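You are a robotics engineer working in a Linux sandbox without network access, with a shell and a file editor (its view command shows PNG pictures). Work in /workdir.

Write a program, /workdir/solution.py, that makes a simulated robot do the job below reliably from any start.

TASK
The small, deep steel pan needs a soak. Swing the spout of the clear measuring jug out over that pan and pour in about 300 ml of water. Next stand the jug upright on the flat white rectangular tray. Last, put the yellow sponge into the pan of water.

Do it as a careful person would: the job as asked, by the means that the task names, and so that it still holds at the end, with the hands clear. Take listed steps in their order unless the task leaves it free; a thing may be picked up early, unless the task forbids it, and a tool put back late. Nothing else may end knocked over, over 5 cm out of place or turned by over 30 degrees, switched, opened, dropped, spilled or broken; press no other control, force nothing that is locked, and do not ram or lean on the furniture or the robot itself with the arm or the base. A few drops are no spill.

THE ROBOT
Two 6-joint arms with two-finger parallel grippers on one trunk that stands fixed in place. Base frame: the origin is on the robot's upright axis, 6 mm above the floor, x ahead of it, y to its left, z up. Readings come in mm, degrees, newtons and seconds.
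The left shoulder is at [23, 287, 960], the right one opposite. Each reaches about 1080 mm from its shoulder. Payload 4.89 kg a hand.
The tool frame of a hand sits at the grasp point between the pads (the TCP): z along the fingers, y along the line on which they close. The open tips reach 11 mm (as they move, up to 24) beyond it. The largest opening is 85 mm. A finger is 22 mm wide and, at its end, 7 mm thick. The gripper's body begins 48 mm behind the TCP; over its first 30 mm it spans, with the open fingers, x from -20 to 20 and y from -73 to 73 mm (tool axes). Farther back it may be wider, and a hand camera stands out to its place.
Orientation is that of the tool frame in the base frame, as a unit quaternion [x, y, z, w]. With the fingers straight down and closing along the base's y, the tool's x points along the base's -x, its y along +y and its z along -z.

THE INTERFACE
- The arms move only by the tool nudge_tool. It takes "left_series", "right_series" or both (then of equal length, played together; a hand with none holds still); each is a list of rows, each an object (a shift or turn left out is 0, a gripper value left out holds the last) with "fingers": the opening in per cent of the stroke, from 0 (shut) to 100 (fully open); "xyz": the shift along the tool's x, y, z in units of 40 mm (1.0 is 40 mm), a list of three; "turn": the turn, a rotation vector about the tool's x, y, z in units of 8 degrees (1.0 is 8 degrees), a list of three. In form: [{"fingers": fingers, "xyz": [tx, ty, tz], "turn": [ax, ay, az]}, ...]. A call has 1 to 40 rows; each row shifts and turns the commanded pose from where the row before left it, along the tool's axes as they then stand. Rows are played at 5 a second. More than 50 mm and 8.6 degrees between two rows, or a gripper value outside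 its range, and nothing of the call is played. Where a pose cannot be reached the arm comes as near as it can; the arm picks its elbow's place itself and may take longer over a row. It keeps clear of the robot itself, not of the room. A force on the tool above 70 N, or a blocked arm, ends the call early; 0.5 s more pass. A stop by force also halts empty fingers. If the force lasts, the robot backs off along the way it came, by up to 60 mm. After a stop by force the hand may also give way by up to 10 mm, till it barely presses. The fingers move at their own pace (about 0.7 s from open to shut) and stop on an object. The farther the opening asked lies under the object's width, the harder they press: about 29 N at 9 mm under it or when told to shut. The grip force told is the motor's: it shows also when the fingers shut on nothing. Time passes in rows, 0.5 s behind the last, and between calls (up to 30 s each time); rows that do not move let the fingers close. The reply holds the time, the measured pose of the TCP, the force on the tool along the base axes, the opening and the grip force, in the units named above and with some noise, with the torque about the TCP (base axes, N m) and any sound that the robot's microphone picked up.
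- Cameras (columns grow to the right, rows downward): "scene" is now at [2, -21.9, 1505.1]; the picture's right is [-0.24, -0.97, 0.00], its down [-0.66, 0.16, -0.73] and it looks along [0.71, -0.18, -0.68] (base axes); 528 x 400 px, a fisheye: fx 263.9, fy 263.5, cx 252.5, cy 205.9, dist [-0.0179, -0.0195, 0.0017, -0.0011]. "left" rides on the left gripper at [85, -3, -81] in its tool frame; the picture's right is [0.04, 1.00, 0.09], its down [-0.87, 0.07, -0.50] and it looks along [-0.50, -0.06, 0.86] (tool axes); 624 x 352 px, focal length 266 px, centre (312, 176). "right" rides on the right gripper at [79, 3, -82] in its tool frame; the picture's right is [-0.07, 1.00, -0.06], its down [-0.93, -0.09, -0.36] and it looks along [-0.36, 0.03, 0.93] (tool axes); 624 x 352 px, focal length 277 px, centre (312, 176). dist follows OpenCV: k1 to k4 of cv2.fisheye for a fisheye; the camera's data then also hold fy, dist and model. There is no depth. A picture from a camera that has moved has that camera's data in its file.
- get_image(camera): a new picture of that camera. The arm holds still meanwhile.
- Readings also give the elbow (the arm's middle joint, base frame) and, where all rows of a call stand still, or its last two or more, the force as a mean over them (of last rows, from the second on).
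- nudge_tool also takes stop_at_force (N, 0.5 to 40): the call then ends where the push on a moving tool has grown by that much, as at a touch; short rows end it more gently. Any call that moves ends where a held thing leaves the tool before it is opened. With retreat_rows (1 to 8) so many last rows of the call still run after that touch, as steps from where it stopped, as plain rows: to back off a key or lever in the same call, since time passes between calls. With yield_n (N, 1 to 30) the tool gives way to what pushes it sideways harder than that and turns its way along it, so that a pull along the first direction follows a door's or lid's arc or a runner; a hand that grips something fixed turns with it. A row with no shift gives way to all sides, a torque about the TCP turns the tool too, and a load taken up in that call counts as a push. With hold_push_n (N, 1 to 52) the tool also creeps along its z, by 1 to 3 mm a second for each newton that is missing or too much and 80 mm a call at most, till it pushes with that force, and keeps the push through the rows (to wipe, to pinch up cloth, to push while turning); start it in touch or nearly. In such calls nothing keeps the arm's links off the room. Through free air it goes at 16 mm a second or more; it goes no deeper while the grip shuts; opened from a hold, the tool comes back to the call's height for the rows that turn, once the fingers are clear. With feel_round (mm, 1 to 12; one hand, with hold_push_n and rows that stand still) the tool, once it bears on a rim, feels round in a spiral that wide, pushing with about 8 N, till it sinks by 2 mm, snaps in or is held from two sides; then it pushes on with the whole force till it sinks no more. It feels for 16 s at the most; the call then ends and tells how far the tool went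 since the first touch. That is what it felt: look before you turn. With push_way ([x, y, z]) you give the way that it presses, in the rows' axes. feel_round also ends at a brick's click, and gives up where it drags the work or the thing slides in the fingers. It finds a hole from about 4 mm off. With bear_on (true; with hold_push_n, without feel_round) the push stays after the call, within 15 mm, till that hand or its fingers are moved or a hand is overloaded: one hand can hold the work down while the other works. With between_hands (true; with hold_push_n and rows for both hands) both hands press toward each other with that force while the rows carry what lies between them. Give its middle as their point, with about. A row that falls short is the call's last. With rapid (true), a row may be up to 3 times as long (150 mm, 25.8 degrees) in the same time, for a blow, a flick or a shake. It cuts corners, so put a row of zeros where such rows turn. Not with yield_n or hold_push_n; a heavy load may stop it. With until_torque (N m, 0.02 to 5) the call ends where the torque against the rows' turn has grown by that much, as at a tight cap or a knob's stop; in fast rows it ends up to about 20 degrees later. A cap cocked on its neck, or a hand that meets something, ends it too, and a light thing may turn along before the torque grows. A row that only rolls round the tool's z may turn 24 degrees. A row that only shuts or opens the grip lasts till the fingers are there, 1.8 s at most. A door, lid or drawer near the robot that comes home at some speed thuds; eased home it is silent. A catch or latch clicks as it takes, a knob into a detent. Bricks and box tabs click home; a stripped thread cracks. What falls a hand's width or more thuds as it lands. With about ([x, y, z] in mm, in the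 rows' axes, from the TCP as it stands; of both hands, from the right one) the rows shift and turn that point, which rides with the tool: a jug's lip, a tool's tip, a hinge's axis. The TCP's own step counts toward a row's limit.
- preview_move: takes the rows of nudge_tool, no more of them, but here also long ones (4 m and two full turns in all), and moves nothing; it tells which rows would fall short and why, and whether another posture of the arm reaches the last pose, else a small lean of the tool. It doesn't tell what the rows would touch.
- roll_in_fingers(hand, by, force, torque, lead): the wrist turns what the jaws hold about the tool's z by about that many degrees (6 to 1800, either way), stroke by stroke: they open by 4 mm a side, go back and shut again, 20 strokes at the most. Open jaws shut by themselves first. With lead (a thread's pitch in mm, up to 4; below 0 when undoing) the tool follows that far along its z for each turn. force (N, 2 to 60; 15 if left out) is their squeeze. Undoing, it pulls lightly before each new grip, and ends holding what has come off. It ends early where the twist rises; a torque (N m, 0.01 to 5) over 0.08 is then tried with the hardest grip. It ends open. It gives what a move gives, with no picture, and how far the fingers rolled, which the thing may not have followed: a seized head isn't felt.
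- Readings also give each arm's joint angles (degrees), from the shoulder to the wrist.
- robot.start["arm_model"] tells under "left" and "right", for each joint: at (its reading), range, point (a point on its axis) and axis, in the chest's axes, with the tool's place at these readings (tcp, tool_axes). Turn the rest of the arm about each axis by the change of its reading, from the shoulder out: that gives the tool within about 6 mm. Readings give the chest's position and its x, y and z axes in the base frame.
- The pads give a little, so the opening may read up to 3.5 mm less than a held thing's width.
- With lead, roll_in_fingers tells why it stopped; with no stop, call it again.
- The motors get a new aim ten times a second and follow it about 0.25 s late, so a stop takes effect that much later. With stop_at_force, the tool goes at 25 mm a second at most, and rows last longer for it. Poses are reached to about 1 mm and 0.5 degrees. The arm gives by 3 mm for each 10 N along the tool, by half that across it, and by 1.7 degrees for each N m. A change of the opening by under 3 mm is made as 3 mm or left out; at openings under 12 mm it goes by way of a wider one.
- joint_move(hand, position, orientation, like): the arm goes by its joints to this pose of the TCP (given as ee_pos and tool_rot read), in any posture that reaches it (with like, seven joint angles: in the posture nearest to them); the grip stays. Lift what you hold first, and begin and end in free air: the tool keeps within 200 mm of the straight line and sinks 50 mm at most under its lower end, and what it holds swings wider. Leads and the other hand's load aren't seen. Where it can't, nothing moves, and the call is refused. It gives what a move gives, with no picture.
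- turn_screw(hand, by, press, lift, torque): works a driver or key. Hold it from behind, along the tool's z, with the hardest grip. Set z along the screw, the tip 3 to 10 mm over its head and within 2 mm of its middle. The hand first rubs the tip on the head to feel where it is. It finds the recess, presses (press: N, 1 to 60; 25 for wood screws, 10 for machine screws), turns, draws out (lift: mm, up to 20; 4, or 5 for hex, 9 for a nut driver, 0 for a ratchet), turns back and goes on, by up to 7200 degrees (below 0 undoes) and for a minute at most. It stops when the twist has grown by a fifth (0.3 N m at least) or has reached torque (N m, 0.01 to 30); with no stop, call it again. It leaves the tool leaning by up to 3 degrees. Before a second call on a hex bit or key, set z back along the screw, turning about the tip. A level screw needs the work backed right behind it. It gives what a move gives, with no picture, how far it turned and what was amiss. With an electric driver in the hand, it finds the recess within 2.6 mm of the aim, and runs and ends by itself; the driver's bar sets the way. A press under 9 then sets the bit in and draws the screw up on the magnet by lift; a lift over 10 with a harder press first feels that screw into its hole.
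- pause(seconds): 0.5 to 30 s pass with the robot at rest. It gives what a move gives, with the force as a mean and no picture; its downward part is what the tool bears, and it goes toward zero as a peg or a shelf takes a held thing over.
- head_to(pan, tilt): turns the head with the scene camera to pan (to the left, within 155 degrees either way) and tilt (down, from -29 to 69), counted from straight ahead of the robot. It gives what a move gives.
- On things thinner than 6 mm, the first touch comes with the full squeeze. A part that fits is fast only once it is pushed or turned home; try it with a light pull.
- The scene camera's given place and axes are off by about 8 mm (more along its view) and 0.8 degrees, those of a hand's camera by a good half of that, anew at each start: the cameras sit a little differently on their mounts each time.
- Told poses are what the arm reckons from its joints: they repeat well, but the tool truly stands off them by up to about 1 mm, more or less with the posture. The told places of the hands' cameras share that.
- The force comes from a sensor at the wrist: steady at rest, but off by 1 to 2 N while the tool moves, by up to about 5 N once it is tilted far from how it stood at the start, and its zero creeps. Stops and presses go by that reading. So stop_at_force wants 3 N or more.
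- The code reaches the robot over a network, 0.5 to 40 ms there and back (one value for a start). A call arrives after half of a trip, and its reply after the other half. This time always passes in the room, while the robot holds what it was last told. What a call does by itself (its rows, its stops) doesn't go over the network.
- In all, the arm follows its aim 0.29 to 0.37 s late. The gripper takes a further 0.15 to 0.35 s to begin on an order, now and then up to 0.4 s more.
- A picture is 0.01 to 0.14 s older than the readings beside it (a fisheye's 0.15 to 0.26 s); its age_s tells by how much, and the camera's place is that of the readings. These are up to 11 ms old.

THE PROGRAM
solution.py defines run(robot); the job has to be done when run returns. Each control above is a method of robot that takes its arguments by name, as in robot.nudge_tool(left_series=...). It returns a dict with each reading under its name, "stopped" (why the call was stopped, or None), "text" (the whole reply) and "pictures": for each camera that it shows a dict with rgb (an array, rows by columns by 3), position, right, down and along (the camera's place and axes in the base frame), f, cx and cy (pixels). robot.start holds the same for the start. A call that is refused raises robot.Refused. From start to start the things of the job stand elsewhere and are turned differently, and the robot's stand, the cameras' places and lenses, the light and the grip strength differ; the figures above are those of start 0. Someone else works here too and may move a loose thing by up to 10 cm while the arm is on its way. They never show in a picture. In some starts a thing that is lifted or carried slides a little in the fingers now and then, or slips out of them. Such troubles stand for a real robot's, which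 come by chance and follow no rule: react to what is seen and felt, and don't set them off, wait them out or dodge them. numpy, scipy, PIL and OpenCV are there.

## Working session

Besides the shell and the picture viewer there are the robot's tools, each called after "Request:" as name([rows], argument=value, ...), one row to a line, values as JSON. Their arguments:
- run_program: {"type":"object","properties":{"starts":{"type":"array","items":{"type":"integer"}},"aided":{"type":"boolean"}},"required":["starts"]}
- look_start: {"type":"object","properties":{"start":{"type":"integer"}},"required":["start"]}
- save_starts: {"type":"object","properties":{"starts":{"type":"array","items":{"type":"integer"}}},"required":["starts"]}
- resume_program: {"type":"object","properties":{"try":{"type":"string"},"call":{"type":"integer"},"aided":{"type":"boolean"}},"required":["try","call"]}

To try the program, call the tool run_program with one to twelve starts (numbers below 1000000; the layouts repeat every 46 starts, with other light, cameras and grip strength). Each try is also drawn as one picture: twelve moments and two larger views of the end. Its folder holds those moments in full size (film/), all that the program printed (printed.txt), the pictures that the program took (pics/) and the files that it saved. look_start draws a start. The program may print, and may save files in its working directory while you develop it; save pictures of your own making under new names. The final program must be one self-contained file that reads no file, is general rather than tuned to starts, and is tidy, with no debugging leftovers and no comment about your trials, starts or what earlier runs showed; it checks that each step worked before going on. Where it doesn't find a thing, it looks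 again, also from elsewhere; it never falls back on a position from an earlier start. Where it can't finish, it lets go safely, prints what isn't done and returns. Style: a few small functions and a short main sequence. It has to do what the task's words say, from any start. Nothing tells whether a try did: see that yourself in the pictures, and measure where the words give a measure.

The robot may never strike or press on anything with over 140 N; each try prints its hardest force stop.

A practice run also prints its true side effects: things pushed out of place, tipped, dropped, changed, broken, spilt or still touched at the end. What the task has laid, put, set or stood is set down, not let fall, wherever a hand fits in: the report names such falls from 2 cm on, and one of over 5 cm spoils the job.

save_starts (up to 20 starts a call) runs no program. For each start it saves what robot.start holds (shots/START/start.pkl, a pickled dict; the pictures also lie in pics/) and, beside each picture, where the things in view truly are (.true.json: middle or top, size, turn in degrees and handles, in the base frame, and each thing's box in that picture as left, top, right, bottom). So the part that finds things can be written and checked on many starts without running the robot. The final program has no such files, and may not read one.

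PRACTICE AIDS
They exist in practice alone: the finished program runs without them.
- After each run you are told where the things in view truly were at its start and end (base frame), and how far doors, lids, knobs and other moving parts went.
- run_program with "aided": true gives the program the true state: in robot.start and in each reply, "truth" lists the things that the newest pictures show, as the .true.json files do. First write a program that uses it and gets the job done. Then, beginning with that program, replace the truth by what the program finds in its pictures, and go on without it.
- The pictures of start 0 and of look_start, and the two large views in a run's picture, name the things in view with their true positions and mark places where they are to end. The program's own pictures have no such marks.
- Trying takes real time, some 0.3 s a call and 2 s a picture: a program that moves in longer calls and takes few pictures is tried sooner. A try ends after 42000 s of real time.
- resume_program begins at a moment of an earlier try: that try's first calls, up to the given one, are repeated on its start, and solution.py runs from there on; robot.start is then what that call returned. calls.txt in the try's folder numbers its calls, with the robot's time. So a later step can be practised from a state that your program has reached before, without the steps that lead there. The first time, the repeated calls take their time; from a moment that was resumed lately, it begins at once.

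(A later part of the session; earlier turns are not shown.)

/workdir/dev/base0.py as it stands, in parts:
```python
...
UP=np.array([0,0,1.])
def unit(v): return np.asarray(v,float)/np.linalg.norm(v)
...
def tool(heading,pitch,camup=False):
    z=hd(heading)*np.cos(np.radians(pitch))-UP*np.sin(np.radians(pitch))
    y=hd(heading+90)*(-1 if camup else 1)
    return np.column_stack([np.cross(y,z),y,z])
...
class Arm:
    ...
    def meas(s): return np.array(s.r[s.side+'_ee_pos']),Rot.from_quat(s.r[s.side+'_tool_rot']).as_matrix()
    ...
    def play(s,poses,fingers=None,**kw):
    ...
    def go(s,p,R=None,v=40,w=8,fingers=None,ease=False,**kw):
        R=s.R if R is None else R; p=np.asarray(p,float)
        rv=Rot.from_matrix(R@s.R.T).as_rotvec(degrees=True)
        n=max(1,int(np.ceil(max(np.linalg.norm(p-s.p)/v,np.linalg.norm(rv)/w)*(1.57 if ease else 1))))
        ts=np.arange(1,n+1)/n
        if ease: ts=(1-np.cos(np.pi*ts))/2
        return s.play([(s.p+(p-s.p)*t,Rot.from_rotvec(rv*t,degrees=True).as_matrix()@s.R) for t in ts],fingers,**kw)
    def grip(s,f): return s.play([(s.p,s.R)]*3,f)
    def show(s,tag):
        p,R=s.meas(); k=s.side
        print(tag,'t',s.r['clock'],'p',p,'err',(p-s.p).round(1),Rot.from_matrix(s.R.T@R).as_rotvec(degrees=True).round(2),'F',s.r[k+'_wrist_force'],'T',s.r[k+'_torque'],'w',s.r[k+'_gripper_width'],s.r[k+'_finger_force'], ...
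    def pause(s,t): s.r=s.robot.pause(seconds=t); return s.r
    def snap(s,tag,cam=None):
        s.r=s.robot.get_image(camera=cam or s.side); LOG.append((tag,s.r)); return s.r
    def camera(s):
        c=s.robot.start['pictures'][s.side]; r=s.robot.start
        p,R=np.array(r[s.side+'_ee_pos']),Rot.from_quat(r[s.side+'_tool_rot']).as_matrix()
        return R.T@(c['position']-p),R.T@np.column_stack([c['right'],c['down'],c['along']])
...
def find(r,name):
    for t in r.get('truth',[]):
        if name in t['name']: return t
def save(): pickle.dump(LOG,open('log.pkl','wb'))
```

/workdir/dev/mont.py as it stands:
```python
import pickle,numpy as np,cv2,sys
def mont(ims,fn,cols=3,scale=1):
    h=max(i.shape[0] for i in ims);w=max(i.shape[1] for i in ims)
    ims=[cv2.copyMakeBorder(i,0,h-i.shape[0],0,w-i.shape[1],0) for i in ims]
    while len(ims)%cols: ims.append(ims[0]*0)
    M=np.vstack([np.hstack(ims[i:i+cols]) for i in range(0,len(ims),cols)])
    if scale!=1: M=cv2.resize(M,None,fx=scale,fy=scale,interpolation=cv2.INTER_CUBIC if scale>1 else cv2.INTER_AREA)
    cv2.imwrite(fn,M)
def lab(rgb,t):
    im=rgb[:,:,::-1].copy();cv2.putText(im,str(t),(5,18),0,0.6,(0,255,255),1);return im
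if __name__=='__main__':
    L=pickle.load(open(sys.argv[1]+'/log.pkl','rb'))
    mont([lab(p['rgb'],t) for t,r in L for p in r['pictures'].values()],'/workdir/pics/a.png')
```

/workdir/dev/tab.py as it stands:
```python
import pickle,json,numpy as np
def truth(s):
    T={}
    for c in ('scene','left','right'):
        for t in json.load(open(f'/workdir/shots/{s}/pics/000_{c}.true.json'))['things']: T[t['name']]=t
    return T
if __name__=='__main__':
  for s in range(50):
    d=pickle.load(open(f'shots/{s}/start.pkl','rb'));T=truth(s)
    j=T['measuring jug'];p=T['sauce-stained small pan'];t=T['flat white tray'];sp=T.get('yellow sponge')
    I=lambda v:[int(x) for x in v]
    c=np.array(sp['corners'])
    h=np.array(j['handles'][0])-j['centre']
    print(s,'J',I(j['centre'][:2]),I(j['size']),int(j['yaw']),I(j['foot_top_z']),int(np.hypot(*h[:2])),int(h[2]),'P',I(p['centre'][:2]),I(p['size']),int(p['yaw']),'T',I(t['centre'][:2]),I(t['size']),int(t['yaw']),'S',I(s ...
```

View /workdir/pics/a.png

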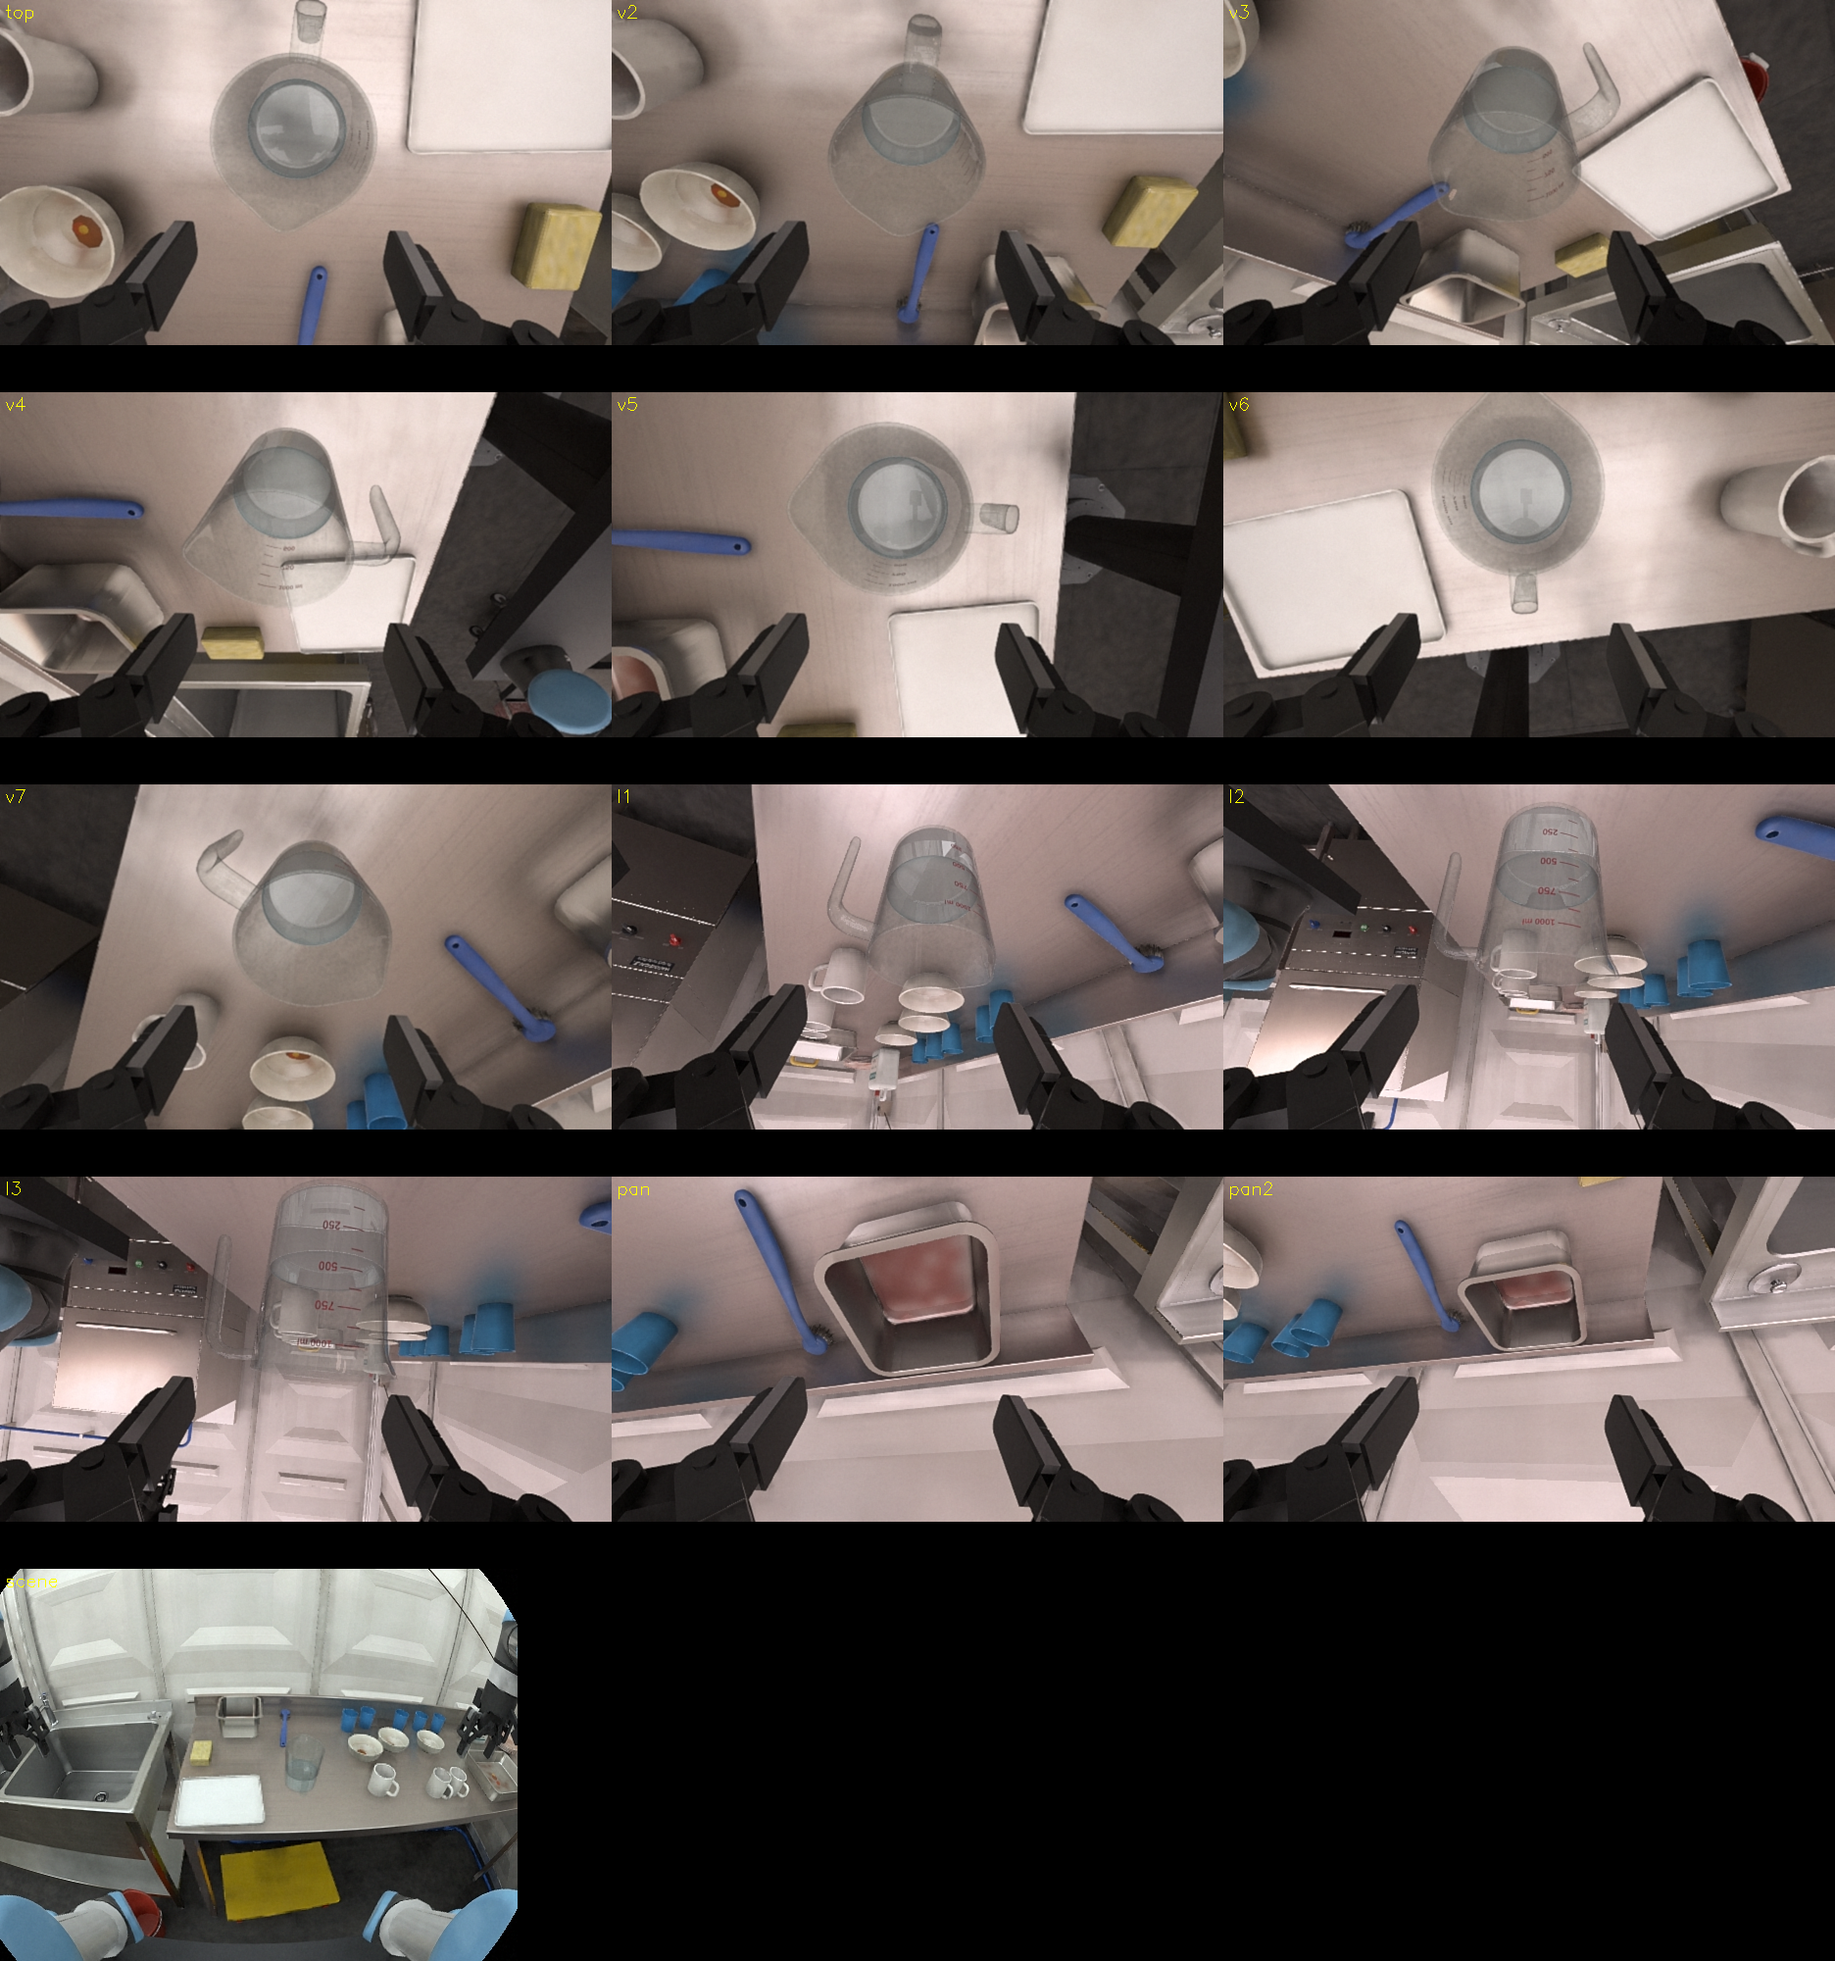

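```bash
cd /workdir; cat > dev/rect.py <<'E'
import pickle,numpy as np,cv2,sys
from mont import *
def proj(c,P):
    d=np.asarray(P,float)-c['position']; x,y,z=d@c['right'],d@c['down'],d@c['along']
    if c.get('model')=='fisheye':
        r=np.hypot(x,y)+1e-9;t=np.arctan2(r,z);k=c['dist'];td=t*(1+k[0]*t**2+k[1]*t**4+k[2]*t**6+k[3]*t**8)
        return np.stack([c['f']*td*x/r+c['cx'],c['fy']*td*y/r+c['cy']],-1)
    return np.stack([c['f']*x/z+c['cx']-.5,c['f']*y/z+c['cy']-.5],-1)
def rect(c,o,u,v,ur,vr,s=4,grid=20):
    U,V=np.meshgrid(np.arange(ur[0],ur[1],1/s),np.arange(vr[1],vr[0],-1/s))
    uv=proj(c,np.array(o)+U[...,None]*u+V[...,None]*v).astype(np.float32)
    im=cv2.remap(c['rgb'][:,:,::-1].copy(),uv[...,0],uv[...,1],cv2.INTER_CUBIC)
    m=im.mean();im=np.clip((im-np.median(im))*2.2+128,0,255).astype(np.uint8)
    for a in range(-400,400,grid):
        for b in range(-400,400,grid):
            cv2.circle(im,(int((a-ur[0])*s),int((vr[1]-b)*s)),3 if a==0 or b==0 else 1,(0,0,255),-1)
    return im
def hd(a): return np.array([np.cos(np.radians(a)),np.sin(np.radians(a)),0])
Z=np.array([0,0,1.])
if __name__=='__main__':
    L={t:list(r['pictures'].values())[0] for t,r in pickle.load(open('/workdir/runs/004_start22/log.pkl','rb'))}
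    o=np.array([648,-156,872.])-hd(175)*0
    ims=[rect(L[k],o+Z*145,hd(175),hd(265),(-100,120),(-80,80),3) for k in ('top','v5','v6')]
    ims+=[rect(L[k],o,hd(175),Z,(-100,120),(-20,170),3) for k in ('l2','l3','v4')]
    ims+=[rect(L[k],[996,51,z],hd(0),hd(90),(-110,110),(-100,100),3) for k,z in (('pan',972),('pan2',972),('pan',874))]
    mont(ims,'/workdir/pics/a.png')
E
cd dev; python3 rect.py
```

```text
(no output)
```

View /workdir/pics/a.png

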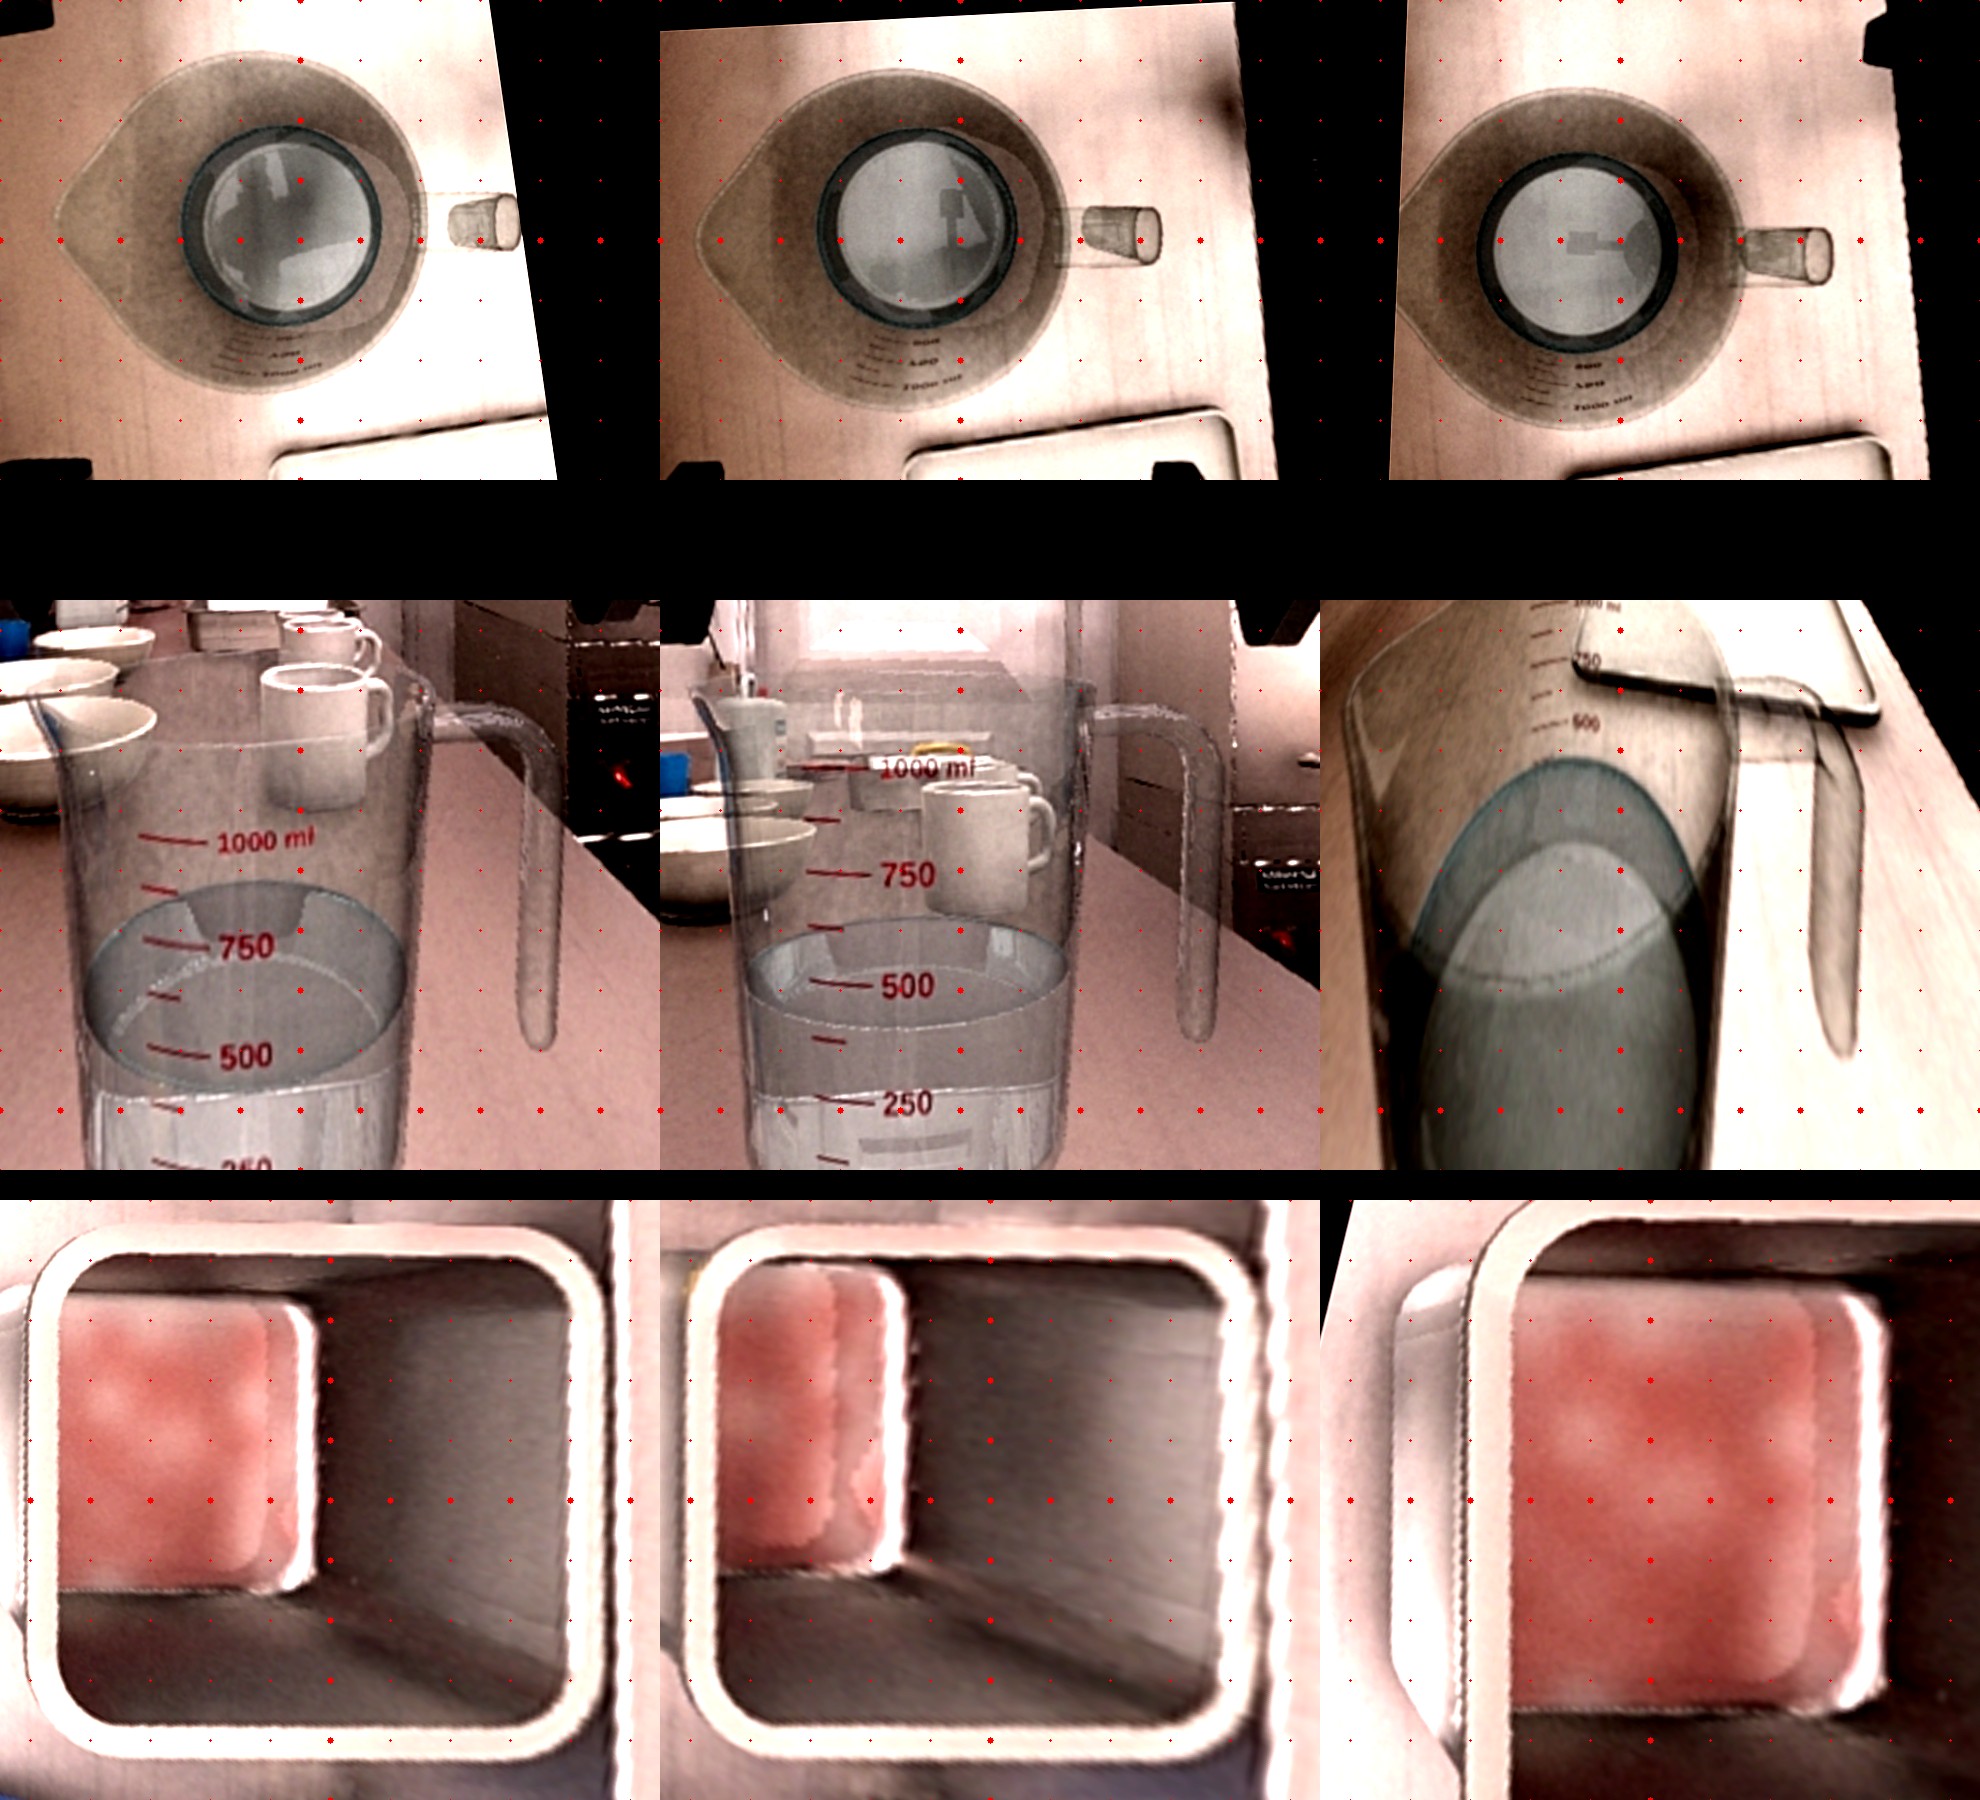

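```bash
cd /workdir; cat > dev/kin0.py <<'E'
MIRROR=np.diag([1.,-1,1])
BASE=np.array([60.,-420,960])
def ik(side,p,R):
    if side=='left': p,R=MIRROR@p,MIRROR@R@MIRROR
    z=R[:,2]; W=p-242*z-BASE; rho=np.hypot(W[0],W[1])
    if rho<150: return None
    q1=np.degrees(np.arctan2(W[1],W[0])-np.arcsin(134/rho)); e,l=hd(q1),hd(q1+90)
    q6=np.degrees(np.arccos(np.clip(z@l,-1,1))); w=unit(np.cross(z,l))
    P=W-100*w; r,h=P@e,P[2]; c=(r*r+h*h-425**2-392**2)/(2*425*392)
    if abs(c)>1: return None
    q4=np.arccos(c); q2=np.degrees(np.arctan2(r,h)-np.arctan2(392*np.sin(q4),425+392*c)); q4=np.degrees(q4)
    q5=(q2+q4+90-np.degrees(np.arctan2(w@e,w[2]))+76)%360-76
    q7=np.degrees(np.arctan2(w@R[:,1],-w@R[:,0]))
    return np.array([q1,q2,q4,q5,q6,q7])
def fk(side,q):
    e,l=hd(q[0]),hd(q[0]+90); d=lambda a:e*np.sin(np.radians(a))+UP*np.cos(np.radians(a))
    a=q[1]+q[2]-q[3]+90; w=d(a); z=d(a+90)*np.sin(np.radians(q[4]))+l*np.cos(np.radians(q[4]))
    x=Rot.from_rotvec(z*q[5],degrees=True).apply(-w)
    p=BASE+425*d(q[1])+392*d(q[1]+q[2])+134*l+100*w+242*z; R=np.column_stack([x,np.cross(z,x),z])
    return (MIRROR@p,MIRROR@R@MIRROR) if side=='left' else (p,R)
def jugR(yaw,tilt=0): return Rot.from_euler('ZY',[yaw,-tilt],degrees=True).as_matrix()
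SPOUT=np.array([-70.,0,145])
def joints(a): return np.delete(a.r[a.side+'_joint angles'],2)
def travel(a,p,R,fingers=None):
    q0=ik(a.side,a.p,a.R); q1=ik(a.side,np.array(p,float),R)
    n=int(np.abs(q1-q0).sum()/7)+1
    while True:
        P=[fk(a.side,q0+(q1-q0)*t) for t in np.linspace(0,1,n+1)]
        if max(np.linalg.norm(P[i][0]-P[i+1][0]) for i in range(n))<45: break
        n+=2
    return a.play(P[1:],fingers)
def viewpose(a,target,R,dist,up=0.2):
    o,C=a.camera(); return np.asarray(target)-R@C@unit([0,-up,1])*dist-R@o,R
E
cat > dev/reach.py <<'E'
exec(open('/workdir/dev/base0.py').read());exec(open('/workdir/dev/kin0.py').read())
from tab import truth
for t,r in pickle.load(open('/workdir/runs/004_start22/log.pkl','rb')):
    for s in list(r['pictures']):
        if s=='scene':continue
        p,R=np.array(r[s+'_ee_pos']),Rot.from_quat(r[s+'_tool_rot']).as_matrix();q=np.delete(r[s+'_joint angles'],2)
        print((ik(s,p,R)-q).round(1),(fk(s,q)[0]-p).round(1),abs(fk(s,q)[1]-R).max().round(3))
def ok(q): return q is not None and q[2]>12 and abs(q[5])<172 and 15<q[4]<165 and -60<q[3]<268
for s in range(46):
    T=truth(s);j=T['measuring jug'];pan=T['sauce-stained small pan'];z0=j['foot_top_z'][0]
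    c=np.array([*j['centre'][:2],z0])-16.5*hd(j['yaw']);out=[]
    for side in('left','right'):
        for app in(90,-90):
          for cu in (1,0):
            G=tool(app,30,cu);g=np.array([96.5,0,88])
            R=jugR(j['yaw']);q=ik(side,c+R@g,R@G)
            best=None
            for yaw in range(0,360,10):
                R=jugR(yaw,72);sp=np.array([*pan['centre'][:2],z0+125])+hd(yaw)*20
                q2=ik(side,sp+R@(g-SPOUT),R@G)
                if ok(q2) and (best is None or q2[2]>best): best=q2[2]
            if ok(q) and best: out.append(f"{side[0]}{'+' if app>0 else '-'}{'u' if cu else 'd'}(hd{int((j['yaw']+app+180)%360-180)} e{int(q[2])} p{int(best)})")
    print(s,int(j['yaw']),*out)
E
cd dev; python3 reach.py
```

```text
Traceback (most recent call last):
  File "/workdir/dev/reach.py", line 6, in <module>
    p,R=np.array(r[s+'_ee_pos']),Rot.from_quat(r[s+'_tool_rot']).as_matrix();q=np.delete(r[s+'_joint angles'],2)
                 ~^^^^^^^^^^^^^
KeyError: 'right_ee_pos'
```

```bash
cd /workdir/dev; python3 - <<'E'
import pickle
r=pickle.load(open('/workdir/runs/004_start22/log.pkl','rb'))[0][1]; print(r.keys(), {k:v for k,v in r['pictures']['right'].items() if k!='rgb'})
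E
sed -i "s#^for t,r in pickle.load.*#for r in [pickle.load(open(f'/workdir/shots/{s}/start.pkl','rb')) for s in (0,6,13)]:#" reach.py; sed -i "s/s.r=s.robot.get_image(camera=cam or s.side); LOG.append((tag,s.r)); return s.r/r=dict(s.r); r.update(s.robot.get_image(camera=cam or s.side)); LOG.append((tag,r)); return r/" base0.py; python3 reach.py
```

```text
dict_keys(['stopped', 'text', 'taken', 'truth', 'pictures']) {'position': array([ 636.3, -157.6, 1205.2]), 'right': array([-0.052 ,  0.9987,  0.0069]), 'down': array([0.9696, 0.0488, 0.2401]), 'along': array([ 0.2394,  0.0192, -0.9707]), 'f': 280.8, 'cx': 312.0, 'cy': 176.0, 'age_s': 0.014}
[-0.  0.  0. -0. -0. -0.] [-0.   0.1  0.3] 0.001
[ 0.1  0.   0.1 -0.   0.   0. ] [0.3 0.3 0.7] 0.001
[-0.  -0.1  0.   0.   0.  -0. ] [ 0.3  0.1 -0.5] 0.002
[0. 0. 0. 0. 0. 0.] [-0.2  0.2  0.3] 0.0
[ 0.   0.   0.   0.   0.  -0.1] [-0.2  0.1  0.2] 0.002
[ 0.  -0.1  0.1  0.   0.   0. ] [ 0.3 -0.2  0.2] 0.0
0 65 r+u(hd155 e35 p23) r+d(hd155 e35 p23) r-u(hd-25 e115 p26) r-d(hd-25 e115 p26)
1 113 l+u(hd-157 e29 p58) l+d(hd-157 e29 p58) l-u(hd23 e96 p56) l-d(hd23 e96 p56)
2 -49 l+u(hd41 e26 p45) l+d(hd41 e26 p45)
3 -4 l-u(hd-94 e42 p78) l-d(hd-94 e42 p78) r+u(hd86 e94 p69) r+d(hd86 e94 p69) r-u(hd-94 e80 p71) r-d(hd-94 e80 p71)
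4 -122 l+u(hd-32 e69 p54) l+d(hd-32 e69 p54) r+u(hd-32 e138 p38) r+d(hd-32 e138 p38) r-u(hd148 e74 p40) r-d(hd148 e74 p40)
5 163 l+u(hd-107 e80 p52) l+d(hd-107 e80 p52)
6 -22 l+u(hd68 e67 p105) l+d(hd68 e67 p105) l-u(hd-112 e54 p103) l-d(hd-112 e54 p103)
7 55 l-d(hd-35 e88 p53) r+u(hd145 e33 p33) r+d(hd145 e33 p33) r-u(hd-35 e101 p35) r-d(hd-35 e101 p35)
8 -89 l+u(hd1 e51 p71) l+d(hd1 e51 p71) r+d(hd1 e123 p43)
9 -30 l-u(hd-120 e28 p25) l-d(hd-120 e28 p25) r+u(hd60 e126 p28) r+d(hd60 e126 p28) r-u(hd-120 e79 p30) r-d(hd-120 e79 p30)
10 79 l-u(hd-11 e102 p53) l-d(hd-11 e102 p53) r+u(hd169 e39 p37) r+d(hd169 e39 p37) r-u(hd-11 e117 p40) r-d(hd-11 e117 p40)
11 -17 l-u(hd-107 e80 p65) l-d(hd-107 e80 p65) r+u(hd73 e120 p63) r+d(hd73 e120 p63) r-u(hd-107 e51 p65) r-d(hd-107 e51 p65)
12 -11 l-u(hd-101 e46 p60) l-d(hd-101 e46 p60)
13 -164 r-u(hd106 e115 p93)
14 16 l-u(hd-74 e58 p28) l-d(hd-74 e58 p28) r+u(hd106 e65 p23) r+d(hd106 e65 p23) r-u(hd-74 e78 p26) r-d(hd-74 e78 p26)
15 -7 l-u(hd-97 e46 p74) l-d(hd-97 e46 p74) r+u(hd83 e89 p64) r+d(hd83 e89 p64) r-u(hd-97 e40 p66) r-d(hd-97 e40 p66)
16 -145 l+d(hd-55 e70 p16) r+u(hd-55 e137 p46) r+d(hd-55 e137 p46) r-u(hd125 e91 p48) r-d(hd125 e91 p48)
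17 -134 l+d(hd-44 e94 p51) r+u(hd-44 e139 p38) r+d(hd-44 e139 p38) r-u(hd136 e97 p40) r-d(hd136 e97 p40)
18 43 r+u(hd133 e82 p41) r+d(hd133 e82 p41) r-u(hd-47 e122 p43) r-d(hd-47 e122 p43)
19 98 l-u(hd8 e51 p33) l-d(hd8 e51 p33) r+u(hd-172 e64 p66) r-u(hd8 e148 p68) r-d(hd8 e148 p68)
20 -75
21 -123 l+u(hd-33 e77 p40) l+d(hd-33 e77 p40) r+u(hd-33 e150 p35) r+d(hd-33 e150 p35) r-u(hd147 e92 p37)
22 175 l+u(hd-95 e97 p38) l+d(hd-95 e97 p38)
23 170 l+u(hd-100 e62 p45) l+d(hd-100 e62 p45) r+u(hd-100 e72 p67) r+d(hd-100 e72 p67) r-u(hd80 e109 p68) r-d(hd80 e109 p68)
24 -4 l-u(hd-94 e64 p34) l-d(hd-94 e64 p34) r+u(hd86 e100 p46) r+d(hd86 e100 p46) r-u(hd-94 e70 p47) r-d(hd-94 e70 p47)
25 141 l+u(hd-129 e84 p53) l+d(hd-129 e84 p53) l-u(hd51 e53 p51) l-d(hd51 e53 p51) r+u(hd-129 e75 p64) r+d(hd-129 e75 p64) r-u(hd51 e153 p65) r-d(hd51 e153 p65)
26 153 l+u(hd-117 e91 p74) l+d(hd-117 e91 p74) l-u(hd63 e43 p72) l-d(hd63 e43 p72) r+u(hd-117 e63 p50) r+d(hd-117 e63 p50) r-u(hd63 e140 p51) r-d(hd63 e140 p51)
27 9 l-u(hd-81 e60 p40) l-d(hd-81 e60 p40)
28 -129 l+d(hd-39 e88 p46) r+u(hd-39 e139 p45) r+d(hd-39 e139 p45) r-u(hd141 e90 p46) r-d(hd141 e90 p46)
29 -141 l+d(hd-51 e86 p60) r+u(hd-51 e113 p26) r+d(hd-51 e113 p26) r-u(hd129 e74 p29) r-d(hd129 e74 p29)
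30 169 l+u(hd-101 e78 p49) l+d(hd-101 e78 p49) r+u(hd-101 e88 p51) r+d(hd-101 e88 p51) r-u(hd79 e123 p52) r-d(hd79 e123 p52)
31 -28
32 -163 l+u(hd-73 e107 p63) l+d(hd-73 e107 p63) r+u(hd-73 e99 p77) r+d(hd-73 e99 p77) r-u(hd107 e109 p78) r-d(hd107 e109 p78)
33 129 l+u(hd-141 e47 p31) l+d(hd-141 e47 p31) l-u(hd39 e52 p28) l-d(hd39 e52 p28)
34 -56 r+u(hd34 e135 p78) r+d(hd34 e135 p78) r-u(hd-146 e53 p79) r-d(hd-146 e53 p79)
35 -31 l-u(hd-121 e51 p29) l-d(hd-121 e51 p29) r+u(hd59 e131 p28) r+d(hd59 e131 p28) r-u(hd-121 e66 p30) r-d(hd-121 e66 p30)
36 142 l+u(hd-128 e60 p46) l+d(hd-128 e60 p46)
37 156 l+u(hd-114 e60 p46) l+d(hd-114 e60 p46) r+u(hd-114 e94 p71) r+d(hd-114 e94 p71) r-u(hd66 e132 p73) r-d(hd66 e132 p73)
38 -12 l-u(hd-102 e38 p36) l-d(hd-102 e38 p36) r+u(hd78 e104 p38) r+d(hd78 e104 p38) r-u(hd-102 e77 p40) r-d(hd-102 e77 p40)
39 169 l+u(hd-101 e89 p63) l+d(hd-101 e89 p63) r+u(hd-101 e93 p41) r+d(hd-101 e93 p41) r-u(hd79 e131 p43) r-d(hd79 e131 p43)
40 107 l+u(hd-163 e39 p103) l-u(hd17 e129 p102) l-d(hd17 e129 p102)
41 81 l-u(hd-9 e80 p34) l-d(hd-9 e80 p34)
42 82 l-u(hd-8 e100 p27) l-d(hd-8 e100 p27)
43 77 l-u(hd-13 e102 p61) l-d(hd-13 e102 p61) r+u(hd167 e60 p30) r+d(hd167 e60 p30) r-u(hd-13 e127 p33) r-d(hd-13 e127 p33)
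44 126 l+u(hd-144 e16 p43) l+d(hd-144 e16 p43) l-u(hd36 e81 p41) l-d(hd36 e81 p41) r-u(hd36 e107 p16) r-d(hd36 e107 p16)
45 -162 l+u(hd-72 e77 p37) l+d(hd-72 e77 p37)
```

```bash
cd /workdir; cat > dev/p2.py <<'E'
def weigh(a,tag,t=3):
    a.pause(t); print(tag,'t',a.r['clock'],'MEAN',a.r[a.side+'_mean force'],'T',a.r[a.side+'_torque'],'w',a.r[a.side+'_gripper_width'],a.r[a.side+'_finger_force'],'rot',Rot.from_matrix(a.R.T@a.meas()[1]).as_rotvec(degrees=True).round(2),[x for x in a.r['text'].split('\n') if not x.startswith(('left_','right_','chest','head','clock','left joints','right joints'))])
def run(robot):
    o=Arm(robot,'right'); a=Arm(robot,'left')
    j=find(robot.start,'jug'); z0=j['foot_top_z'][0]; yaw=j['yaw']
    c=np.array([*j['centre'][:2],z0])-16.5*hd(yaw)
    pan=np.array(find(robot.start,'pan')['centre'])
    G=tool(90,30,True); g=np.array([96.5,0,88]); R=jugR(yaw)
    try:
        travel(o,[330,-400,1200],tool(20,70))
        travel(a,c+R@g-R@G[:,2]*70+UP*120,R@G,fingers=36)
        a.go(c+R@g-R@G[:,2]*70); a.show('pre'); weigh(a,'tare')
        travel(o,*viewpose(o,c+R@g+[30,20,0],tool(75,88),260)); o.snap('pre')
        a.snap('pre')
        a.go(c+R@g,v=10,stop_at_force=6); a.show('in'); weigh(a,'tare'); a.snap('in'); o.snap('in')
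        a.grip(0); a.show('shut'); weigh(a,'shut'); a.snap('shut')
        a.go(a.p+UP*30,v=4,ease=True); weigh(a,'lift'); a.snap('lift'); o.snap('lift')
        for i in range(3): weigh(a,'lift')
        a.go(a.p+UP*100,v=15,ease=True); weigh(a,'lift2'); a.snap('lift2')
        travel(o,*viewpose(o,pan+UP*100,tool(40,55),470))
        sp=np.array([*pan[:2],z0+125])
        best=max(range(0,360,5),key=lambda y:(lambda q:0 if q is None else q[2])(ik('left',sp+hd(y)*25+jugR(y,72)@(g-SPOUT),jugR(y,72)@G)))
        print('yaw',best); sp=sp+hd(best)*25
        P=lambda t,dz=0:(sp+UP*dz+jugR(best,t)@(g-SPOUT),jugR(best,t)@G)
        for t,dz in((30,100),(40,70),(50,45),(60,20),(72,0)): print(t,ik('left',*P(t,dz)))
        a.go(*P(35,85),v=20,w=4,ease=True); a.show('over'); weigh(a,'over'); a.snap('over'); o.snap('over')
        for t,dz in((42,65),(48,50),(52,40),(56,30),(60,22),(64,15),(68,10)):
            a.go(*P(t,dz),v=10,w=1,ease=True); o.snap(f't{t}'); weigh(a,f't{t}',2); weigh(a,f't{t}',3)
        a.snap('t68')
        a.go(*P(35,85),v=20,w=4,ease=True); weigh(a,'over'); a.snap('over')
    finally: save()
E
cat dev/base0.py dev/kin0.py dev/p2.py > solution.py
```

```text
(no output)
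```

Request:
run_program(starts=[22], aided=true)

```text
start 22: the program ran to its end; ended at 140 s after 61 calls; force stops 1, the hardest at 82 N; side effects: measure tipped; measure is still touched; picture: runs/005_start22/film.png
truly, at the start (base frame, mm): measuring jug middle [648.0, -156.0, 945.0], turned 175.0 degrees; sauce-stained small pan middle [996.0, 51.0, 922.0], turned 0.0 degrees; flat white tray middle [580.0, 100.0, 878.0], turned 4.0 degrees; yellow sponge middle [797.0, 183.0, 890.0]
truly, at the end (base frame, mm): measuring jug middle [916.0, -47.0, 1060.0], turned -154.0 degrees; sauce-stained small pan middle [998.0, 54.0, 922.0], turned -1.0 degrees; flat white tray middle [580.0, 100.0, 878.0], turned 4.0 degrees; yellow sponge middle [797.0, 183.0, 890.0]; dish brush middle [975.0, -134.0, 892.0], turned -8.0 degrees; dirty crew mug middle [606.0, -439.0, 915.0], turned -149.0 degrees; dirty reusable beaker middle [992.0, -416.0, 915.0], turned -112.0 degrees; dirty soup bowl middle [806.0, -430.0, 901.0], turned -113.0 degrees
   17.09787854
 -173.64178158]
72 [   4.26071515   57.44348521   42.21419639  131.11387321   10.43541306
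 -163.83281033]
over t 71.3 p [ 867.2  -59.3 1124.1] err [ 39.3 -13.3  -6.7] [-6.9   1.12 -0.99] F [-2.8, -5.0, -7.5] T [-0.25, 0.2, 0.28] w 10.1 32.7 q [8.5, 53.9, 0.0, 46.3, 137.8, 24.2, 172.0]
over t 74.8 MEAN [-2.42, -5.46, -7.2] T [-0.28, 0.16, 0.24] w 10.1 32.6 rot [-6.75  0.64 -1.5 ] ['stops so far: 1, the hardest at 82 N']
t42 t 80.3 MEAN [-2.46, -5.02, -7.76] T [-0.12, 0.13, 0.28] w 10.1 32.2 rot [-6.88  0.11 -1.46] ['stops so far: 1, the hardest at 82 N']
t42 t 83.8 MEAN [-2.49, -5.03, -7.77] T [-0.12, 0.11, 0.34] w 10.1 32.9 rot [-6.88  0.11 -1.46] ['stops so far: 1, the hardest at 82 N']
t48 t 89.2 MEAN [-1.89, -4.96, -8.69] T [-0.28, 0.14, 0.14] w 10.1 32.9 rot [-6.54 -1.15 -1.  ] ['stops so far: 1, the hardest at 82 N']
t48 t 92.7 MEAN [-1.89, -4.97, -8.68] T [-0.28, 0.1, 0.18] w 10.1 32.8 rot [-6.54 -1.15 -1.  ] ['stops so far: 1, the hardest at 82 N']
t52 t 97.4 MEAN [-2.44, -5.33, -8.46] T [-0.28, 0.07, 0.24] w 10.1 32.5 rot [-6.87 -2.11 -0.75] ['stops so far: 1, the hardest at 82 N']
t52 t 101.0 MEAN [-2.43, -5.34, -8.28] T [-0.28, 0.05, 0.25] w 10.1 32.8 rot [-6.87 -2.11 -0.75] ['stops so far: 1, the hardest at 82 N']
t56 t 105.6 MEAN [-2.29, -4.84, -7.8] T [-0.32, 0.05, 0.22] w 10.1 32.7 rot [-6.32 -2.27 -0.3 ] ['stops so far: 1, the hardest at 82 N']
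t56 t 109.1 MEAN [-2.27, -4.84, -7.61] T [-0.29, 0.05, 0.21] w 10.1 33.1 rot [-6.32 -2.27 -0.3 ] ['stops so far: 1, the hardest at 82 N']
t60 t 113.7 MEAN [-3.22, -4.84, -7.06] T [-0.3, -0.01, 0.33] w 10.1 32.5 rot [-6.14 -3.07 -0.37] ['stops so far: 1, the hardest at 82 N']
t60 t 117.2 MEAN [-3.21, -4.81, -6.88] T [-0.3, -0.01, 0.29] w 10.1 32.7 rot [-6.14 -3.07 -0.37] ['stops so far: 1, the hardest at 82 N']
t64 t 121.8 MEAN [-2.56, -5.06, -6.86] T [-0.39, 0.02, 0.22] w 10.1 32.5 rot [-6.15 -3.42 -0.6 ] ['stops so far: 1, the hardest at 82 N']
t64 t 125.3 MEAN [-2.55, -5.06, -6.71] T [-0.38, 0.01, 0.21] w 10.1 33.0 rot [-6.15 -3.42 -0.6 ] ['stops so far: 1, the hardest at 82 N']
t68 t 129.9 MEAN [-2.66, -5.3, -6.54] T [-0.45, 0.01, 0.24] w 10.1 33.1 rot [-5.86 -3.61 -0.49] ['stops so far: 1, the hardest at 82 N']
t68 t 133.5 MEAN [-2.66, -5.32, -6.44] T [-0.46, 0.01, 0.2] w 10.1 32.0 rot [-5.86 -3.61 -0.49] ['stops so far: 1, the hardest at 82 N']
over t 140.3 MEAN [-1.65, -4.87, -4.03] T [-0.19, 0.09, 0.12] w 10.1 32.5 rot [-7.24 -0.31 -0.02] ['stops so far: 1, the hardest at 82 N']
```

```bash
cd /workdir; head -28 runs/005_start22/printed.txt | cut -c1-260; python3 dev/mont.py runs/005_start22
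```

```text
pre t 18.1 p [573.9 -89.  995.3] err [ 0.3 -0.4  0.3] [0.11 0.24 0.12] F [-1.7, -3.7, -2.1] T [0.03, -0.09, 0.12] w 30.0 0.1 q [16.7, 28.3, 0.0, 101.8, 149.9, 31.9, 112.8]
tare t 21.6 MEAN [-1.74, -3.86, -2.27] T [0.01, -0.09, 0.11] w 30.0 0.1 rot [0.15 0.06 0.05] []
in t 31.8 p [ 569.2 -148.9  960.5] err [0.9 0.1 0.5] [0.18 0.16 0.16] F [-2.2, -2.9, -2.0] T [-0.03, -0.07, 0.1] w 30.0 0.0 q [22.2, 36.0, 0.0, 97.4, 161.0, 34.2, 122.1]
tare t 35.3 MEAN [-2.46, -3.09, -2.19] T [-0.06, -0.08, 0.1] w 30.0 0.1 rot [0.22 0.13 0.09] []
shut t 37.2 p [ 569.5 -148.8  960.9] err [1.2 0.2 0.9] [0.64 0.26 0.99] F [-0.3, -4.0, -0.6] T [-0.04, -0.67, 0.02] w 10.1 32.6 q [22.2, 36.0, 0.0, 97.6, 162.0, 34.4, 121.9]
shut t 40.7 MEAN [-0.51, -3.9, -0.63] T [0.01, -0.64, 0.1] w 10.1 33.0 rot [0.75 0.15 0.96] []
lift t 47.3 MEAN [-2.18, -3.78, -8.78] T [0.0, 0.37, 0.16] w 10.1 32.9 rot [ 0.15 -0.01 -0.13] []
lift t 50.9 MEAN [-2.16, -3.75, -8.77] T [-0.05, 0.39, 0.15] w 10.1 32.4 rot [ 0.15 -0.01 -0.13] []
lift t 54.5 MEAN [-2.16, -3.75, -8.77] T [-0.03, 0.39, 0.14] w 10.1 33.1 rot [ 0.15 -0.01 -0.13] []
lift t 58.0 MEAN [-2.16, -3.74, -8.75] T [-0.06, 0.39, 0.13] w 10.1 32.9 rot [ 0.15 -0.01 -0.13] []
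lift2 t 64.3 MEAN [-0.58, -10.64, -57.93] T [-1.54, 0.42, -0.01] w 10.1 32.7 rot [-0.27  1.7  -0.9 ] []
STOP stopped in row 6 (left hand): the force on the tool passed its limit at 82 N (the readings are from after the stop) (hand on the other arm); the commanded pose is now the measured one
yaw 210
30 [  9.57727778  42.84511227  61.89887324 144.41068964  34.23037191
 168.77491342]
40 [  8.34465018  45.26781162  58.8755864  140.81559097  28.5251689
 174.37668541]
50 [   7.05514404   48.20091305   54.83175895  136.95866334   22.78870398
 -179.8913855 ]
60 [   5.76011892   51.91535879   50.09683854  133.76506774   17.09787854
 -173.64178158]
72 [   4.26071515   57.44348521   42.21419639  131.11387321   10.43541306
 -163.83281033]
over t 71.3 p [ 867.2  -59.3 1124.1] err [ 39.3 -13.3  -6.7] [-6.9   1.12 -0.99] F [-2.8, -5.0, -7.5] T [-0.25, 0.2, 0.28] w 10.1 32.7 q [8.5, 53.9, 0.0, 46.3, 137.8, 24.2, 172.0]
over t 74.8 MEAN [-2.42, -5.46, -7.2] T [-0.28, 0.16, 0.24] w 10.1 32.6 rot [-6.75  0.64 -1.5 ] ['stops so far: 1, the hardest at 82 N']
t42 t 80.3 MEAN [-2.46, -5.02, -7.76] T [-0.12, 0.13, 0.28] w 10.1 32.2 rot [-6.88  0.11 -1.46] ['stops so far: 1, the hardest at 82 N']
t42 t 83.8 MEAN [-2.49, -5.03, -7.77] T [-0.12, 0.11, 0.34] w 10.1 32.9 rot [-6.88  0.11 -1.46] ['stops so far: 1, the hardest at 82 N']
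t48 t 89.2 MEAN [-1.89, -4.96, -8.69] T [-0.28, 0.14, 0.14] w 10.1 32.9 rot [-6.54 -1.15 -1.  ] ['stops so far: 1, the hardest at 82 N']
```

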